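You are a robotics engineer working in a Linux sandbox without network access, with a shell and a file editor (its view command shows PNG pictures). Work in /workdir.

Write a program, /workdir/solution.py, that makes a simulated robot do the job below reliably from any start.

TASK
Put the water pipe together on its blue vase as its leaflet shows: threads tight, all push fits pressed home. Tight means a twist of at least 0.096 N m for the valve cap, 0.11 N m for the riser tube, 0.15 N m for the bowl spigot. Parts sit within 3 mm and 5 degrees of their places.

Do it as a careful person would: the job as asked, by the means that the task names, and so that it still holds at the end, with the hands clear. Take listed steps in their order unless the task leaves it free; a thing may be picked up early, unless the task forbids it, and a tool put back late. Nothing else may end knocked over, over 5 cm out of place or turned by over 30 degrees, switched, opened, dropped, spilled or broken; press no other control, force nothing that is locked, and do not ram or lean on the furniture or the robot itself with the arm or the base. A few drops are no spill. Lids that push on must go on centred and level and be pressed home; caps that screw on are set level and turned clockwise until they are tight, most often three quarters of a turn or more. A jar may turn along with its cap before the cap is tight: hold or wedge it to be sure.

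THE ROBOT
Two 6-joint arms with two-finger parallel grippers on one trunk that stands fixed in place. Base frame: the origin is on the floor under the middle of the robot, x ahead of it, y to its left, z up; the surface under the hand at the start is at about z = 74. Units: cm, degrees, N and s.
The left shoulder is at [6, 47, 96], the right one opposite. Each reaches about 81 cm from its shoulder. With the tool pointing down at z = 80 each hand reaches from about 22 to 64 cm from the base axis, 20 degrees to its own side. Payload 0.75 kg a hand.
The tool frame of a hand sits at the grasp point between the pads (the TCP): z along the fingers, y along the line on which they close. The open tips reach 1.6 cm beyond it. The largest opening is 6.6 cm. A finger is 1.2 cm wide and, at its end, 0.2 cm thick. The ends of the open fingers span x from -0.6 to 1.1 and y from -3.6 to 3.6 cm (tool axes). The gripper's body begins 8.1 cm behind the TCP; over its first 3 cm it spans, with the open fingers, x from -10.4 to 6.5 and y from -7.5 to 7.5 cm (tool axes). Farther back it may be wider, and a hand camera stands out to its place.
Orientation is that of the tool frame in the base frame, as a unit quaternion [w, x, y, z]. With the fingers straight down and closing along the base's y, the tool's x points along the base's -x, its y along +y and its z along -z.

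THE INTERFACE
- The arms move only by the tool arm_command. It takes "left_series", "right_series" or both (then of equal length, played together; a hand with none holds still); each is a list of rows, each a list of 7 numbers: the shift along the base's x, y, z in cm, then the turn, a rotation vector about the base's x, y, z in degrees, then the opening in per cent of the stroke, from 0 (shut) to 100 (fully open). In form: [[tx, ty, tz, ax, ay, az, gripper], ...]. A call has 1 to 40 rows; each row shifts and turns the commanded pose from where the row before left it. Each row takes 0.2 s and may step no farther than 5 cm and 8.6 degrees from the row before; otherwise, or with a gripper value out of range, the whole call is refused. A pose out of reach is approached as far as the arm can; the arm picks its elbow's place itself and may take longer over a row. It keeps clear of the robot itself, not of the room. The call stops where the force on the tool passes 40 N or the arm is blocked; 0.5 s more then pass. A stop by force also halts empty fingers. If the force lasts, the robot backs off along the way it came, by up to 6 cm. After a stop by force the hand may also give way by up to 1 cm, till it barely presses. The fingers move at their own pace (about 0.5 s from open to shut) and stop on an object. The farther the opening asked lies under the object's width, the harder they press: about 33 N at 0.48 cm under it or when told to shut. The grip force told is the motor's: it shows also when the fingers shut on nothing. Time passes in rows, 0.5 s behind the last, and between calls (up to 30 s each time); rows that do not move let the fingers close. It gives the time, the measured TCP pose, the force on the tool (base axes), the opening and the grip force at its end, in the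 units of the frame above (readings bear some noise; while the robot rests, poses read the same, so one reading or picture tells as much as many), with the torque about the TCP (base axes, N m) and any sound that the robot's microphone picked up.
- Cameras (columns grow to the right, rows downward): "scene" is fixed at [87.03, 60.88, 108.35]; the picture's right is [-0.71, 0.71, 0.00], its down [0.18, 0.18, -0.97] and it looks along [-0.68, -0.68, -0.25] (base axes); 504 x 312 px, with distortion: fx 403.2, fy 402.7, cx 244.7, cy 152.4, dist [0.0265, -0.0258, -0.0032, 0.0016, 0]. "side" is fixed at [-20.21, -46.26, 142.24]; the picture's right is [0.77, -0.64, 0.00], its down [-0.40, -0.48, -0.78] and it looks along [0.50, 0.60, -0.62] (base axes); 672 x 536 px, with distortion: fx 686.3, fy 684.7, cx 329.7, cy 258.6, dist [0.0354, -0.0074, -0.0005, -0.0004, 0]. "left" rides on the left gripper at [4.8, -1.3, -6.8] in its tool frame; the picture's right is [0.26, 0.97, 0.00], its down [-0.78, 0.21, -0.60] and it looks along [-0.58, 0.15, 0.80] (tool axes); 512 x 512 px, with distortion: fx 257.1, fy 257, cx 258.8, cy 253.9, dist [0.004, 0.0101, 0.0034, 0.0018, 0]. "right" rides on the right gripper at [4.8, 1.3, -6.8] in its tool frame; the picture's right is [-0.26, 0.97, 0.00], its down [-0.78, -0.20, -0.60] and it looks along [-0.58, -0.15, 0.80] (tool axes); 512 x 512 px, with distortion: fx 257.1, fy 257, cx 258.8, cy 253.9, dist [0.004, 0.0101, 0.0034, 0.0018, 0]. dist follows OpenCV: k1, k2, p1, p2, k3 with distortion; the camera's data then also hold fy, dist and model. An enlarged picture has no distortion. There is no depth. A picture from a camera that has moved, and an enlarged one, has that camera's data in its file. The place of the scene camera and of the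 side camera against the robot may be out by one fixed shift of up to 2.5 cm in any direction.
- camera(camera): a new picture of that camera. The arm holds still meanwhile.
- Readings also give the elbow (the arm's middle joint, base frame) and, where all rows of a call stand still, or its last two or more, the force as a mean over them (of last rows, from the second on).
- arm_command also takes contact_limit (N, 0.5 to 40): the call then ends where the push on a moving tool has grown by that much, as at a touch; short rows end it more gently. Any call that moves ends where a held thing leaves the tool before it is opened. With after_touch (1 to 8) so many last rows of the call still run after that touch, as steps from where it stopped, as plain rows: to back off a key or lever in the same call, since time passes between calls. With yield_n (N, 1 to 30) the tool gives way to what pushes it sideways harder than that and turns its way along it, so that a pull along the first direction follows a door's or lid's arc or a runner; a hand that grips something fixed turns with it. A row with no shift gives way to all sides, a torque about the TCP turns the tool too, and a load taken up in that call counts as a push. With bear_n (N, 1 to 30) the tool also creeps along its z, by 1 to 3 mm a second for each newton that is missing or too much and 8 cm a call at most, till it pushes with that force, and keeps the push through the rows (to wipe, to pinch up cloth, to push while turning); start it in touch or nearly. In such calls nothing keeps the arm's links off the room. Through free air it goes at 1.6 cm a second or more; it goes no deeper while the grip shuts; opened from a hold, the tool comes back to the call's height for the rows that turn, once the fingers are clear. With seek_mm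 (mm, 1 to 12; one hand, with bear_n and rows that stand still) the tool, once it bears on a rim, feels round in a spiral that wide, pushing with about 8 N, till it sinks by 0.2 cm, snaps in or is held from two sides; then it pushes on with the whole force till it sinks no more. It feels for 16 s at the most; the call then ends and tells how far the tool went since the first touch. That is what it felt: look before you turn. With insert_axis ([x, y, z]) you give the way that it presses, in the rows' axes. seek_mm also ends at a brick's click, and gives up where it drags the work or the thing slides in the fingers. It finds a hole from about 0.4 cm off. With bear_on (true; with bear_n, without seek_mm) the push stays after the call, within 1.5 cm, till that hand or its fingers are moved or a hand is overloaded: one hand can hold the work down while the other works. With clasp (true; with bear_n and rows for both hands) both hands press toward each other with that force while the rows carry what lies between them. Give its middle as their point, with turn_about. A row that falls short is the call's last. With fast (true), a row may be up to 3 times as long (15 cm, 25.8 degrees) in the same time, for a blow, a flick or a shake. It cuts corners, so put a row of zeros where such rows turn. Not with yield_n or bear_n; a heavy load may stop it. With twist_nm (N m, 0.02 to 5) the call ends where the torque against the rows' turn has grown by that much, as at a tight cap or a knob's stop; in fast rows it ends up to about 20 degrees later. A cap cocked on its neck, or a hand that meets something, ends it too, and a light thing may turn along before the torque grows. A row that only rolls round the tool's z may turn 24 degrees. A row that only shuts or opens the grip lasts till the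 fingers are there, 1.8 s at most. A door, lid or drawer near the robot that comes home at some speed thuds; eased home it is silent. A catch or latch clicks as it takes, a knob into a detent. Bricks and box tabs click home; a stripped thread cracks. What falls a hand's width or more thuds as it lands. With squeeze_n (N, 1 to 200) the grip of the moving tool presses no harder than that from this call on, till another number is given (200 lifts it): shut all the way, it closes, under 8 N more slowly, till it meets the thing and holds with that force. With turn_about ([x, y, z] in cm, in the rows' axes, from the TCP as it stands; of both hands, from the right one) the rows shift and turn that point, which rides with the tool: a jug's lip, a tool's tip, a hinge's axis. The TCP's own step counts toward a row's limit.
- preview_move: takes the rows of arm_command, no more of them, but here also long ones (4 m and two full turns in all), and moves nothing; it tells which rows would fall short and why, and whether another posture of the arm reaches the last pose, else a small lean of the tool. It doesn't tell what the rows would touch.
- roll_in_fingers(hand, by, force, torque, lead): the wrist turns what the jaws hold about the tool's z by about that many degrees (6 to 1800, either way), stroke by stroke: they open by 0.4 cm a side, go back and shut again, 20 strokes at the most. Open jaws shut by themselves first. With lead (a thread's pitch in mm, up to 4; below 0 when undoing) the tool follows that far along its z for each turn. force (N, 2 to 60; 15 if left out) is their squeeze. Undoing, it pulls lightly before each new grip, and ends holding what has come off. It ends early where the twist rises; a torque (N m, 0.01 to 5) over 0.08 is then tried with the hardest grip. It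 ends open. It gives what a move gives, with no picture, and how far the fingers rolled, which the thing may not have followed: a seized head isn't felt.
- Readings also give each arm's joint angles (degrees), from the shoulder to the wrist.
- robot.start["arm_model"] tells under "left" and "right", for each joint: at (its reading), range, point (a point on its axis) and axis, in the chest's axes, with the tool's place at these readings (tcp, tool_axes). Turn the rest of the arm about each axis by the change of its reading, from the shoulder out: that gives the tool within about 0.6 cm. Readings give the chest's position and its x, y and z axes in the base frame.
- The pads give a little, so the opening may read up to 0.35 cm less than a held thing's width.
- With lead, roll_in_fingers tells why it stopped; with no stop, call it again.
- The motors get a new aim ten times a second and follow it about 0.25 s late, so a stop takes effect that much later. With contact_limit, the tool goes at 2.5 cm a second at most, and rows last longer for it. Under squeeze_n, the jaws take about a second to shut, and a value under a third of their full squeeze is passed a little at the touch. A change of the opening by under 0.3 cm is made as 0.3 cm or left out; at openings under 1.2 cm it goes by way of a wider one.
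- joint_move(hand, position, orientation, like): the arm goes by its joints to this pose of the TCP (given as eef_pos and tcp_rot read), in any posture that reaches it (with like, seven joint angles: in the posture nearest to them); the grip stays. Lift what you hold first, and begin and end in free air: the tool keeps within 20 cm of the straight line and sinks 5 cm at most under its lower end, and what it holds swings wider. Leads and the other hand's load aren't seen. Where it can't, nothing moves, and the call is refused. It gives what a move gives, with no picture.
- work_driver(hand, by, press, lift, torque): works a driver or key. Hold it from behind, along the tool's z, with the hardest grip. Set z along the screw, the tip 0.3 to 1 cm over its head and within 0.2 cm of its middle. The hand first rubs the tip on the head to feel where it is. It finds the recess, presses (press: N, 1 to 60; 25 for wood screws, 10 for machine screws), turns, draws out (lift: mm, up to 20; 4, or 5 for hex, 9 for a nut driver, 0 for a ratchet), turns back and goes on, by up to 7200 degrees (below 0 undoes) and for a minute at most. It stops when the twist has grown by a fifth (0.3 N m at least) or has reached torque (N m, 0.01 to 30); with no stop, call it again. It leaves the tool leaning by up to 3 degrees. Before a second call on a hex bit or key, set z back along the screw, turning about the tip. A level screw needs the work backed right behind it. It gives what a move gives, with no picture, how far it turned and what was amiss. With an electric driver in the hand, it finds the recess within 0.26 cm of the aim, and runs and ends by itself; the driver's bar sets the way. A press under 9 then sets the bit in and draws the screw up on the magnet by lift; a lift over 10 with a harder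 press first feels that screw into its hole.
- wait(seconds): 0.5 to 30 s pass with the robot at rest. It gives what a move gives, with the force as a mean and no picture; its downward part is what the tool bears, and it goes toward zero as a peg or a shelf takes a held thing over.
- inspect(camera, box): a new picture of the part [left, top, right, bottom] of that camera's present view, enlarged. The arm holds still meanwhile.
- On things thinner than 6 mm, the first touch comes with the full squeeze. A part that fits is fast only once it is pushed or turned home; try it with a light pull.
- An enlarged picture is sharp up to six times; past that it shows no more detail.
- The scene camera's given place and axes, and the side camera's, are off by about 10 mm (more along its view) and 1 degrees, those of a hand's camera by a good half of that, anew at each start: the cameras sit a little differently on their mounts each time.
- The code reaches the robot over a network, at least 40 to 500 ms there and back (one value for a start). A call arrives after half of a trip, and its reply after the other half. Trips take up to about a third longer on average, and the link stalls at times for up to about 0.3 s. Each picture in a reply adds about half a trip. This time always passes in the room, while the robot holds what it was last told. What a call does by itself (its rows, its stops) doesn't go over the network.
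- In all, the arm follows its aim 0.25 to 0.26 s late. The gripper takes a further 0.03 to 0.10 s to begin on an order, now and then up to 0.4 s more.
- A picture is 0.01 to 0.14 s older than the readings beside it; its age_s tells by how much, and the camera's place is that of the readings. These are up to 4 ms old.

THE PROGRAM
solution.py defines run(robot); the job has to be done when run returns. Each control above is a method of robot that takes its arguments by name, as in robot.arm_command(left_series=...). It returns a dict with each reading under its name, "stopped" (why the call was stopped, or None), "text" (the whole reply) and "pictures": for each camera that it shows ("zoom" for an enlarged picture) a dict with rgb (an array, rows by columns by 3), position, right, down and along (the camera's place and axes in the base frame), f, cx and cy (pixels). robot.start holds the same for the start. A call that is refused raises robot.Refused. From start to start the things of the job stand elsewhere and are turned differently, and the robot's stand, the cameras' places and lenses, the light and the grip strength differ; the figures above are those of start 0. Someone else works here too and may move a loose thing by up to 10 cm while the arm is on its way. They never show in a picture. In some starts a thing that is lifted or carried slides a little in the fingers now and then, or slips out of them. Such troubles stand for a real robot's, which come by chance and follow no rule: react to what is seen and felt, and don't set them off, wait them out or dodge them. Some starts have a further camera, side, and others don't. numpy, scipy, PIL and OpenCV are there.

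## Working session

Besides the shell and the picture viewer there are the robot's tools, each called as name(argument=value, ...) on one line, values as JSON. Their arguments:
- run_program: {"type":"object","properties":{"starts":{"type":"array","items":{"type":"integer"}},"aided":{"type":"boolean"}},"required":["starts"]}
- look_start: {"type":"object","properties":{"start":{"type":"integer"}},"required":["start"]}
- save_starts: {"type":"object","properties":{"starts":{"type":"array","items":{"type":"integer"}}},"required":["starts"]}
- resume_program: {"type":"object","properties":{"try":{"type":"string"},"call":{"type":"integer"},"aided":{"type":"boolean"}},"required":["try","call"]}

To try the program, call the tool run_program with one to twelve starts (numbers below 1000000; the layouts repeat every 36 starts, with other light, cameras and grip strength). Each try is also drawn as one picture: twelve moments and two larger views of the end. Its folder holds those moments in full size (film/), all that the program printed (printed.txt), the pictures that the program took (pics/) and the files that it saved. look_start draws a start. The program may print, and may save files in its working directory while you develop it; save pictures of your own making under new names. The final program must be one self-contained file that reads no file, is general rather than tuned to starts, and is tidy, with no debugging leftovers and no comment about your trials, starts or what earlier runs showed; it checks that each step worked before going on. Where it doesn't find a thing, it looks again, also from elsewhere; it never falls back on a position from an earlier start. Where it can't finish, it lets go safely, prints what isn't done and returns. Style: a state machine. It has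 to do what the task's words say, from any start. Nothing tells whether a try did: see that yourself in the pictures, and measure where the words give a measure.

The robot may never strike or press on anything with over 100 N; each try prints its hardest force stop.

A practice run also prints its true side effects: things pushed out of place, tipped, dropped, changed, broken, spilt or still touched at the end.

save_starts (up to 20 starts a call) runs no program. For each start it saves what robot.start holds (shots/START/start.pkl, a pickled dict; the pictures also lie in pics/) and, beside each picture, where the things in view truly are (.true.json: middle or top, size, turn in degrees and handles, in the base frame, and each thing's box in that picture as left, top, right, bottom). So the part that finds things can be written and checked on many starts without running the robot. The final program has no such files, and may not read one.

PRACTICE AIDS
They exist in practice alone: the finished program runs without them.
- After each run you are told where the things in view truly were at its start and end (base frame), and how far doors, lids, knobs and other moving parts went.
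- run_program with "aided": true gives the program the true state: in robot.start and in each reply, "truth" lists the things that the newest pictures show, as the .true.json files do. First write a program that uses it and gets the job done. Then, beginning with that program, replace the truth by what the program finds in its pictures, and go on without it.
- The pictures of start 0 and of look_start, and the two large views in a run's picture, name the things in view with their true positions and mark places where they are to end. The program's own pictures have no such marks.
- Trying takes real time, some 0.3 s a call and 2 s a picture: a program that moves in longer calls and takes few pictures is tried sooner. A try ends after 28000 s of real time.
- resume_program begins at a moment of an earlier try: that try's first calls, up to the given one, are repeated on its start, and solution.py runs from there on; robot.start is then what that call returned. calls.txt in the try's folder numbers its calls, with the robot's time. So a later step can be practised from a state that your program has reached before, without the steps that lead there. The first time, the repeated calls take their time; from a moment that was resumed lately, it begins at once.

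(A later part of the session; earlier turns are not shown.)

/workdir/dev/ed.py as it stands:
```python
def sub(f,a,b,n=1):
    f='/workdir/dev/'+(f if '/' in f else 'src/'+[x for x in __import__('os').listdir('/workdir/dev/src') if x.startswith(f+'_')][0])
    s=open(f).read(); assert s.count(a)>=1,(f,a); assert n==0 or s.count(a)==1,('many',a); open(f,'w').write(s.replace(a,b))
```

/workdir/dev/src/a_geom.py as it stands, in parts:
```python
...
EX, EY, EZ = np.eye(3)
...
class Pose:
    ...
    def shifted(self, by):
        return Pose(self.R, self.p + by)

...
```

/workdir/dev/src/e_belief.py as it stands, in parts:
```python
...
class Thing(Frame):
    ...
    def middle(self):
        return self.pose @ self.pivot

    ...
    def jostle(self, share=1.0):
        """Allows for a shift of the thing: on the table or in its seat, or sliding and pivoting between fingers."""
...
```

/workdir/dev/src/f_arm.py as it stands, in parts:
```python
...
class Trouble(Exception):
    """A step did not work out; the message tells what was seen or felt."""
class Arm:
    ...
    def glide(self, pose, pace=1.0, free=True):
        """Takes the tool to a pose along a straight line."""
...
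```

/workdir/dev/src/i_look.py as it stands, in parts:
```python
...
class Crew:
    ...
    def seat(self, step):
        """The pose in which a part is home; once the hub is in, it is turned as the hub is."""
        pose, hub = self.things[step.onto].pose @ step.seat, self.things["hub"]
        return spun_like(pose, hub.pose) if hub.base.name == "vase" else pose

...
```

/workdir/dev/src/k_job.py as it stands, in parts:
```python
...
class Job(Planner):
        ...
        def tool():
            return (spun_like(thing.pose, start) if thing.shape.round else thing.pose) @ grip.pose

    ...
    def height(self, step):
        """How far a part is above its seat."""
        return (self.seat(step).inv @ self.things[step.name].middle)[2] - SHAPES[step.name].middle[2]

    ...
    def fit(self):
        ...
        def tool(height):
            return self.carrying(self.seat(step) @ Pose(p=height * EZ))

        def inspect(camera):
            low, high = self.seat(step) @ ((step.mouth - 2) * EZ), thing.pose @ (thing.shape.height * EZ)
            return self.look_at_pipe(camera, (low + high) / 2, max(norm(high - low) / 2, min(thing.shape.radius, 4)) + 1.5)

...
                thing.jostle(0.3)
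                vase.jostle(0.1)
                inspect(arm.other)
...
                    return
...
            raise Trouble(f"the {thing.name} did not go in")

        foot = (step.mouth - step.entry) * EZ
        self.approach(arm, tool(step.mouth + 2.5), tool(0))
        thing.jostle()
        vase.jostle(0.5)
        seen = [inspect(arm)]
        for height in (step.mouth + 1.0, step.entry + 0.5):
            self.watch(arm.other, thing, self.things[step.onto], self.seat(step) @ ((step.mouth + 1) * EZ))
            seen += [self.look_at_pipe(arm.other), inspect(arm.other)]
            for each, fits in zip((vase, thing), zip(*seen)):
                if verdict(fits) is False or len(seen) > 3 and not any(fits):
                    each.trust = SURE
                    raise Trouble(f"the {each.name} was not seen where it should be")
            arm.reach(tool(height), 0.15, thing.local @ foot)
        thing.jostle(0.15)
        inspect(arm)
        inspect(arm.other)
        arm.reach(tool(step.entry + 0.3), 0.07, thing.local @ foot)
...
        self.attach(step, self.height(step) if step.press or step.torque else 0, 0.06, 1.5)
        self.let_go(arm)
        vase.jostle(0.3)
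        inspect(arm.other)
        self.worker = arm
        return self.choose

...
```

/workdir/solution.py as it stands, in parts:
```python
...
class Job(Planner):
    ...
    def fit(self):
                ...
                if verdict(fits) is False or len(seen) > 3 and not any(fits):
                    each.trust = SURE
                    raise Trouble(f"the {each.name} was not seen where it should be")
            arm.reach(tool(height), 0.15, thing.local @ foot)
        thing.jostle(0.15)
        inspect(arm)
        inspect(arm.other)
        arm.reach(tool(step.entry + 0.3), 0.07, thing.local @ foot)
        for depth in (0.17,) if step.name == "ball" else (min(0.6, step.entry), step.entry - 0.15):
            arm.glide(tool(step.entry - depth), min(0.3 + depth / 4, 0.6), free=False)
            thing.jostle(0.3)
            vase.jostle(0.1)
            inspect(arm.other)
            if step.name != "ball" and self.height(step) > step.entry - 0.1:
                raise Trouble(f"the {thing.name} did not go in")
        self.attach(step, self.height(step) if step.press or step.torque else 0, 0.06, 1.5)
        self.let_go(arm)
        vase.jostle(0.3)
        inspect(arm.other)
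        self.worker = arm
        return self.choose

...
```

```bash
cd /workdir/dev; python3 - <<'E'
from ed import sub
sub('k','''        for depth in (0.17,) if step.name == "ball" else (min(0.6, step.entry), step.entry - 0.15):
            arm.glide(tool(step.entry - depth), min(0.3 + depth / 4, 0.6), free=False)
            thing.jostle(0.3)
            vase.jostle(0.1)
            inspect(arm.other)
            if step.name != "ball" and self.height(step) > step.entry - 0.1:
                raise Trouble(f"the {thing.name} did not go in")
''','''        for depth in (0.17,) if step.name == "ball" else (0.5, step.entry - 0.15):
            lower(depth)
''')
sub('k','''        foot = (step.mouth - step.entry) * EZ
        self.approach''','''        def lower(depth):
            """Goes down into the seat's mouth; a part that rests on the rim is edged toward the middle."""
            aside = np.zeros(3)
            for _ in range(7):
                arm.glide(tool(step.entry - depth).shifted(aside), min(0.3 + depth / 4, 0.6), free=False)
                thing.jostle(0.3)
                vase.jostle(0.1)
                inspect(arm.other)
                if step.name == "ball" or self.height(step) < step.entry - 0.12:
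                    return
                aside = np.clip(aside + (self.seat(step) @ foot - thing.pose @ foot) * [1, 1, 0], -0.5, 0.5)
            raise Trouble(f"the {thing.name} did not go in")

        foot = (step.mouth - step.entry) * EZ
        self.approach''')
E
F='sheet\|STATE \(choose\|recover\|carry\)\|pipe'; W=150 ./rg 037_start20 826 836 | grep -v "$F"; echo; W=150 ./rg 037_start20 1193 1199 | grep -v "$F"; echo;  W=150 ./rg 037_start14 372 384 | grep -v "$F"; echo;  W=150 ./rg 037_start20 573 600 | grep -v "$F"
```

```text
826 r 5 [43.03 9.95 78.72] F [-5.6 -8.7 2.4] w 2.7 0.1 miss [-0.7 0.8 1.2]
827 r 5 [43.15 10.25 78.04] F [-7. -8.6 2.] w 2.7 0.1 miss [-1.4 1.2 -0.6]
828 r 5 [43.42 10.01 78.02] F [0.8 3.2 -1.6] w 2.7 0.2 miss [1.5 -1.4 -0.8]
829 r 5 [43.43 10.05 78.07] F [-1.5 -3.6 -0.7] w 2.7 0.1 miss [1.4 -1. -0.4]
830 r 1 [43.35 10.08 78.08] F [-0.9 -2.7 0.4] w 1.25 31.7 
831 r 9 [43.33 10.32 79.01] F [-0.2 0.3 1.6] w 1.03 31.7 STOP 6: the force on the tool passed its limit at 40 N (the readings are from after the stop)
831 PRINT In 'take': the right arm was stopped: STOP 6: the force on the tool passed its limit at 40 N (the readings are from after the stop).
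832 r 8 [41.27 7.01 79.69] F [4.6 9.1 -3.9] w 1.03 32.0 miss [-4.5 -7.8 -25.5]
832 ERRAND right ball 7.32 fit [-0.02 0.77] tilts 33.18 36.18
832 STATE fit ball 1671s cpu 403 246M
833 r 32 [45.73 -20.67 90.89] F [7.4 3.5 -0.7] w 1.03 31.8 
834 r ball ok 0.75 0.7 0 [45.93 -19.74 89.43] t2.0 loc [0.78 0. 1.88] TRUE [45.5 -20.3 89.5] t0
835 l 33 [42.83 -15.82 96.39] F [-5.8 8.6 0.8] w 6.57 0.1 
836 l ball ok 0.63 0.75 1 [46.05 -19.77 89.55] t2.0 loc [0.79 0. 1.86] TRUE [45.5 -20.4 89.6] t0

1193 r 39 [37.37 -22.05 91.07] F [0.5 0.5 2.5] w 6.57 0.0 
1194 r riser ok 0.58 0.86 2 [44. -15.86 94.02] t0.2 loc [3.21 0.1 1.55] TRUE [43.7 -16.5 94.0] t1
1195 r riser ok 0.59 0.85 12 [44. -15.86 94.07] t0.4 loc [3.2 0.11 1.56] TRUE [43.8 -16.5 94.1] t1
1196 l 8 [40.82 -16.47 93.37] F [-0.3 1. 2.6] w 0.87 32.1 miss [1. 0.6 3.6]
1197 l 4 [40.82 -16.47 93.39] F [-0.6 2. 3.8] w 0.87 32.2 miss [1.5 0.5 3.9]
1198 l 4 [40.82 -16.47 93.41] F [-0.8 3.6 5.8] w 0.87 31.7 miss [1.7 0.4 4.3]
1198 PRINT In 'fit': the left hand met something on its way.
1199 l 6 [40.63 -16.4 93.8] F [4.4 -6.5 -4.9] w 0.87 32.4 miss [-2. 0.1 -12.4]
1199 ERRAND left riser 5.11 [37.77 2.48 84.05] [-0.08 2.92] tilts 82.88 67.04
1199 STATE offer riser 2462s cpu 510 249M

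372 l ball ok 0.82 1.0 1 [39.21 14.95 76.81] t0.4 TRUE [38.5 15.5 76.8] t0
373 l 8 [36.83 13.4 79.56] F [0.9 -2. 2.4] w 2.69 0.1 miss [1.1 2.9 1.4]
374 l ball ok 0.79 1.0 0 [39.16 14.94 76.81] t0.3 TRUE [38.5 15.5 76.8] t0
375 l 5 [37.5 13.87 78.24] F [-0.5 0.9 2.2] w 2.69 0.0 miss [-1.5 0.9 -1.]
376 l 5 [38.07 14.09 77.86] F [-2.5 5.5 3.] w 2.69 0.1 miss [0.5 0.7 -0.8]
377 l 1 [37.99 14.16 77.86] F [-4.3 6.4 4.3] w 1.38 32.7 
378 l 8 [38.01 14.19 77.9] F [1.5 -0.2 -0.7] w 1.34 33.2 STOP 6: the force on the tool passed its limit at 40 N (the readings are from after the stop)
378 PRINT In 'take': the left arm was stopped: STOP 6: the force on the tool passed its limit at 40 N (the readings are from after the stop).
379 l 8 [38.01 14.19 77.91] F [0.6 -0.6 -2.] w 1.38 33.4 STOP 7: the force on the tool passed its limit at 53 N (the readings are from after the stop)
379 ERRAND left ball 6.78 fit [-0.08 0.73] tilts 46.43 36.65
379 STATE fit ball 713s cpu 136 259M
380 r 24 [27.39 -42.36 110.42] F [-0.9 0.4 -3.4] w 6.59 0.0 
381 l 30 [38.13 14.21 77.95] F [2.4 -1.9 -1.5] w 1.38 33.4 STOP 5: the force on the tool passed its limit at 40 N (the readings are from after the sto
381 PRINT In 'fit': the left arm was stopped: STOP 5: the force on the tool passed its limit at 40 N (the readings are from after the stop).
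381 ERRAND left ball 9.16 fit [-0.08 0.73] tilts 44.62 42.73
381 STATE fit ball 721s cpu 137 259M
382 l 40 [38.32 14.4 78.05] F [1.4 -1.6 -1.9] w 1.38 33.4 STOP 8: the force on the tool passed its limit at 40 N (the readings are from after the stop
382 PRINT In 'fit': the left arm was stopped: STOP 8: the force on the tool passed its limit at 40 N (the readings are from after the stop).
382 ERRAND left ball 10.84 fit [-0.08 0.73] tilts 41.06 36.26
382 STATE fit ball 724s cpu 138 259M
383 l 30 [38.05 -10.18 93.01] F [-4.7 10.3 -0.5] w 1.02 33.5 
384 l ball ok 0.71 0.73 1 [38.99 -10.84 91.8] t11.1 loc [-0.65 0.02 1.7] TRUE [38.7 -10.2 91.9] t4

573 l 4 [54.1 21.72 77.52] F [-3.5 3. 0.9] w 2.39 0.1 miss [0.8 -0.3 0.1]
574 l 1 [54.09 21.74 77.53] F [-5.6 3.2 1.4] w 0.91 31.8 
575 l 9 [54.12 21.82 81.97] F [0.8 -1.1 -3.4] w 0.91 31.8 miss [0. 0.8 -0.6]
576 l white seal ok 0.74 0.74 0 [55.39 24.64 79.69] t1.1 loc [0.76 2.17 3.3] TRUE [56.0 23.8 79.7] t1
576 ERRAND left white seal 9.51 [35.5 -1.01 85.46] [2.14 2.18] tilts 12.44 68.24
576 STATE offer white seal 999s cpu 225 246M
577 l 38 [31.11 0.84 85.61] F [0.7 -1.1 2.9] w 0.91 32.1 
578 l white seal ok 0.75 0.74 0 [35.21 0.01 85.99] t64.4 loc [0.77 2.17 3.29] TRUE [35.5 -0.3 85.8] t63
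578 ERRAND right white seal 6.94 fit [0. 2.05] tilts 30.36 84.01
578 STATE take white seal 1009s cpu 226 246M
579 r 26 [33.23 -2.13 91.68] F [-2.5 -5.2 -0.6] w 6.38 0.0 
580 r white seal ok 0.76 1.0 2 [35.18 0. 85.68] t62.8 loc [0.78 2.18 3.36] TRUE [35.4 -0.2 85.7] t63
581 r 8 [34.1 -0.81 89.26] F [-4. -4.4 -0.6] w 6.38 0.0 miss [0.6 1.6 1.8]
582 r white seal ok 0.76 1.0 0 [35.16 0. 85.59] t62.7 loc [0.8 2.16 3.37] TRUE [35.4 -0.2 85.6] t63
583 r 5 [34.48 -0.24 87.57] F [-3.2 -5.1 0.8] w 6.38 0.1 miss [0.8 -0.2 -0.3]
584 r 5 [34.54 0.07 87.07] F [-2.4 -5.4 0.4] w 6.38 0.0 miss [-0.1 -0.3 -0.2]
585 r 1 [34.59 0.12 87.08] F [-0.6 -4.4 2.2] w 5.05 19.1 
586 l 1 [30.94 0.92 85.35] F [-0.1 0.1 -0.1] w 2.01 0.0 STOP 1: the held thing left the tool 
586 PRINT In 'take': the white seal slipped out of the right hand.
587 r 1 [34.55 0.19 87.1] F [-0.4 -0.1 0.] w 5.32 0.0 {'heard': 'thud'}
588 r 8 [33.58 -2.37 91.98] F [3.6 5.4 -1.1] w 5.32 0.0 miss [2.5 -2.6 1.7]
589 l 17 [30.02 4.51 91.2] F [3.6 -3.5 -3.] w 6.57 0.0 
590 l white seal False 0.2 0.92 -1 [35.19 0.08 85.55] t62.6 TRUE [62.1 -4.8 75.2] t0
591 l 34 [29.2 4.37 89.81] F [-1. 3.9 1.3] w 6.57 0.1 
592 l white seal ok 0.48 0.85 32 [35.51 1.94 89.19] t92.0 TRUE [62.1 -4.8 75.2] t0
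592 ERRAND left white seal 11.24 fit [0. 2.05] tilts 8.01 83.97
592 STATE take white seal 1040s cpu 228 246M
593 r 29 [28.13 -43.88 111.33] F [2.9 1. 2.6] w 5.32 0.0 
594 l 36 [35.54 2.8 95.62] F [-4.6 7.3 -1.2] w 6.57 0.1 
595 l white seal False 0.08 1.0 -1 [35.5 1.94 89.19] t92.0 TRUE [62.1 -4.8 75.2] t0
596 r 40 [36.58 -4.75 94.05] F [-0.3 -1.3 2.2] w 6.61 0.0 
597 r 3 [36.56 -4.75 94.03] F [-0.6 -0.5 1.6] w 6.61 0.0 
598 r white seal False 0.17 1.0 -1 [35.5 1.94 89.19] t92.0 TRUE [62.1 -4.8 75.2] t0
598 PRINT In 'take': the white seal was not seen where it should be.
599 l 1 [35.69 2.78 95.64] F [-1.8 4.4 -0.5] w 6.57 0.0 
600 l 2 [35.47 2.81 95.32] F [-5.7 6.5 -1.9] w 6.57 0.0 miss [-2. 0.3 -0.3]
```

```bash
cd /workdir/dev; wc -l src/*.py
```

```text
   202 src/a_geom.py
   165 src/b_shapes.py
   107 src/c_parts.py
   263 src/d_vision.py
   161 src/e_belief.py
   154 src/f_arm.py
   327 src/g_sight.py
   367 src/h_plan.py
   241 src/i_look.py
   189 src/j_errands.py
   507 src/k_job.py
  2683 total
Run 036: processes peak at 1.1 GB -> sandbox memory limits parallel starts
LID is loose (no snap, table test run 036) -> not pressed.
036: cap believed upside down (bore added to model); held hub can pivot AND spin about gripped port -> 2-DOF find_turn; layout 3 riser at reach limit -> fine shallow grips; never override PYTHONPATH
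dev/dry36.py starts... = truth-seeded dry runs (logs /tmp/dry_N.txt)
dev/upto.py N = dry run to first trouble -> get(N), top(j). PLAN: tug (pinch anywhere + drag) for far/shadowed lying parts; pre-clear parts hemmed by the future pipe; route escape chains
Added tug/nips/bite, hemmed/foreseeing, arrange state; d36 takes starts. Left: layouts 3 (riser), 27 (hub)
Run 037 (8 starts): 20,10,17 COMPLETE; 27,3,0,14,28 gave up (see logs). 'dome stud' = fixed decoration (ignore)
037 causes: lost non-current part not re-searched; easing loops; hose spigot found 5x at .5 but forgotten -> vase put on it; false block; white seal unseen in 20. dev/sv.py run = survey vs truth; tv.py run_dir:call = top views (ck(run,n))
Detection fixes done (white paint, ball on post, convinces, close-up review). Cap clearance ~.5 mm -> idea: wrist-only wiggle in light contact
```

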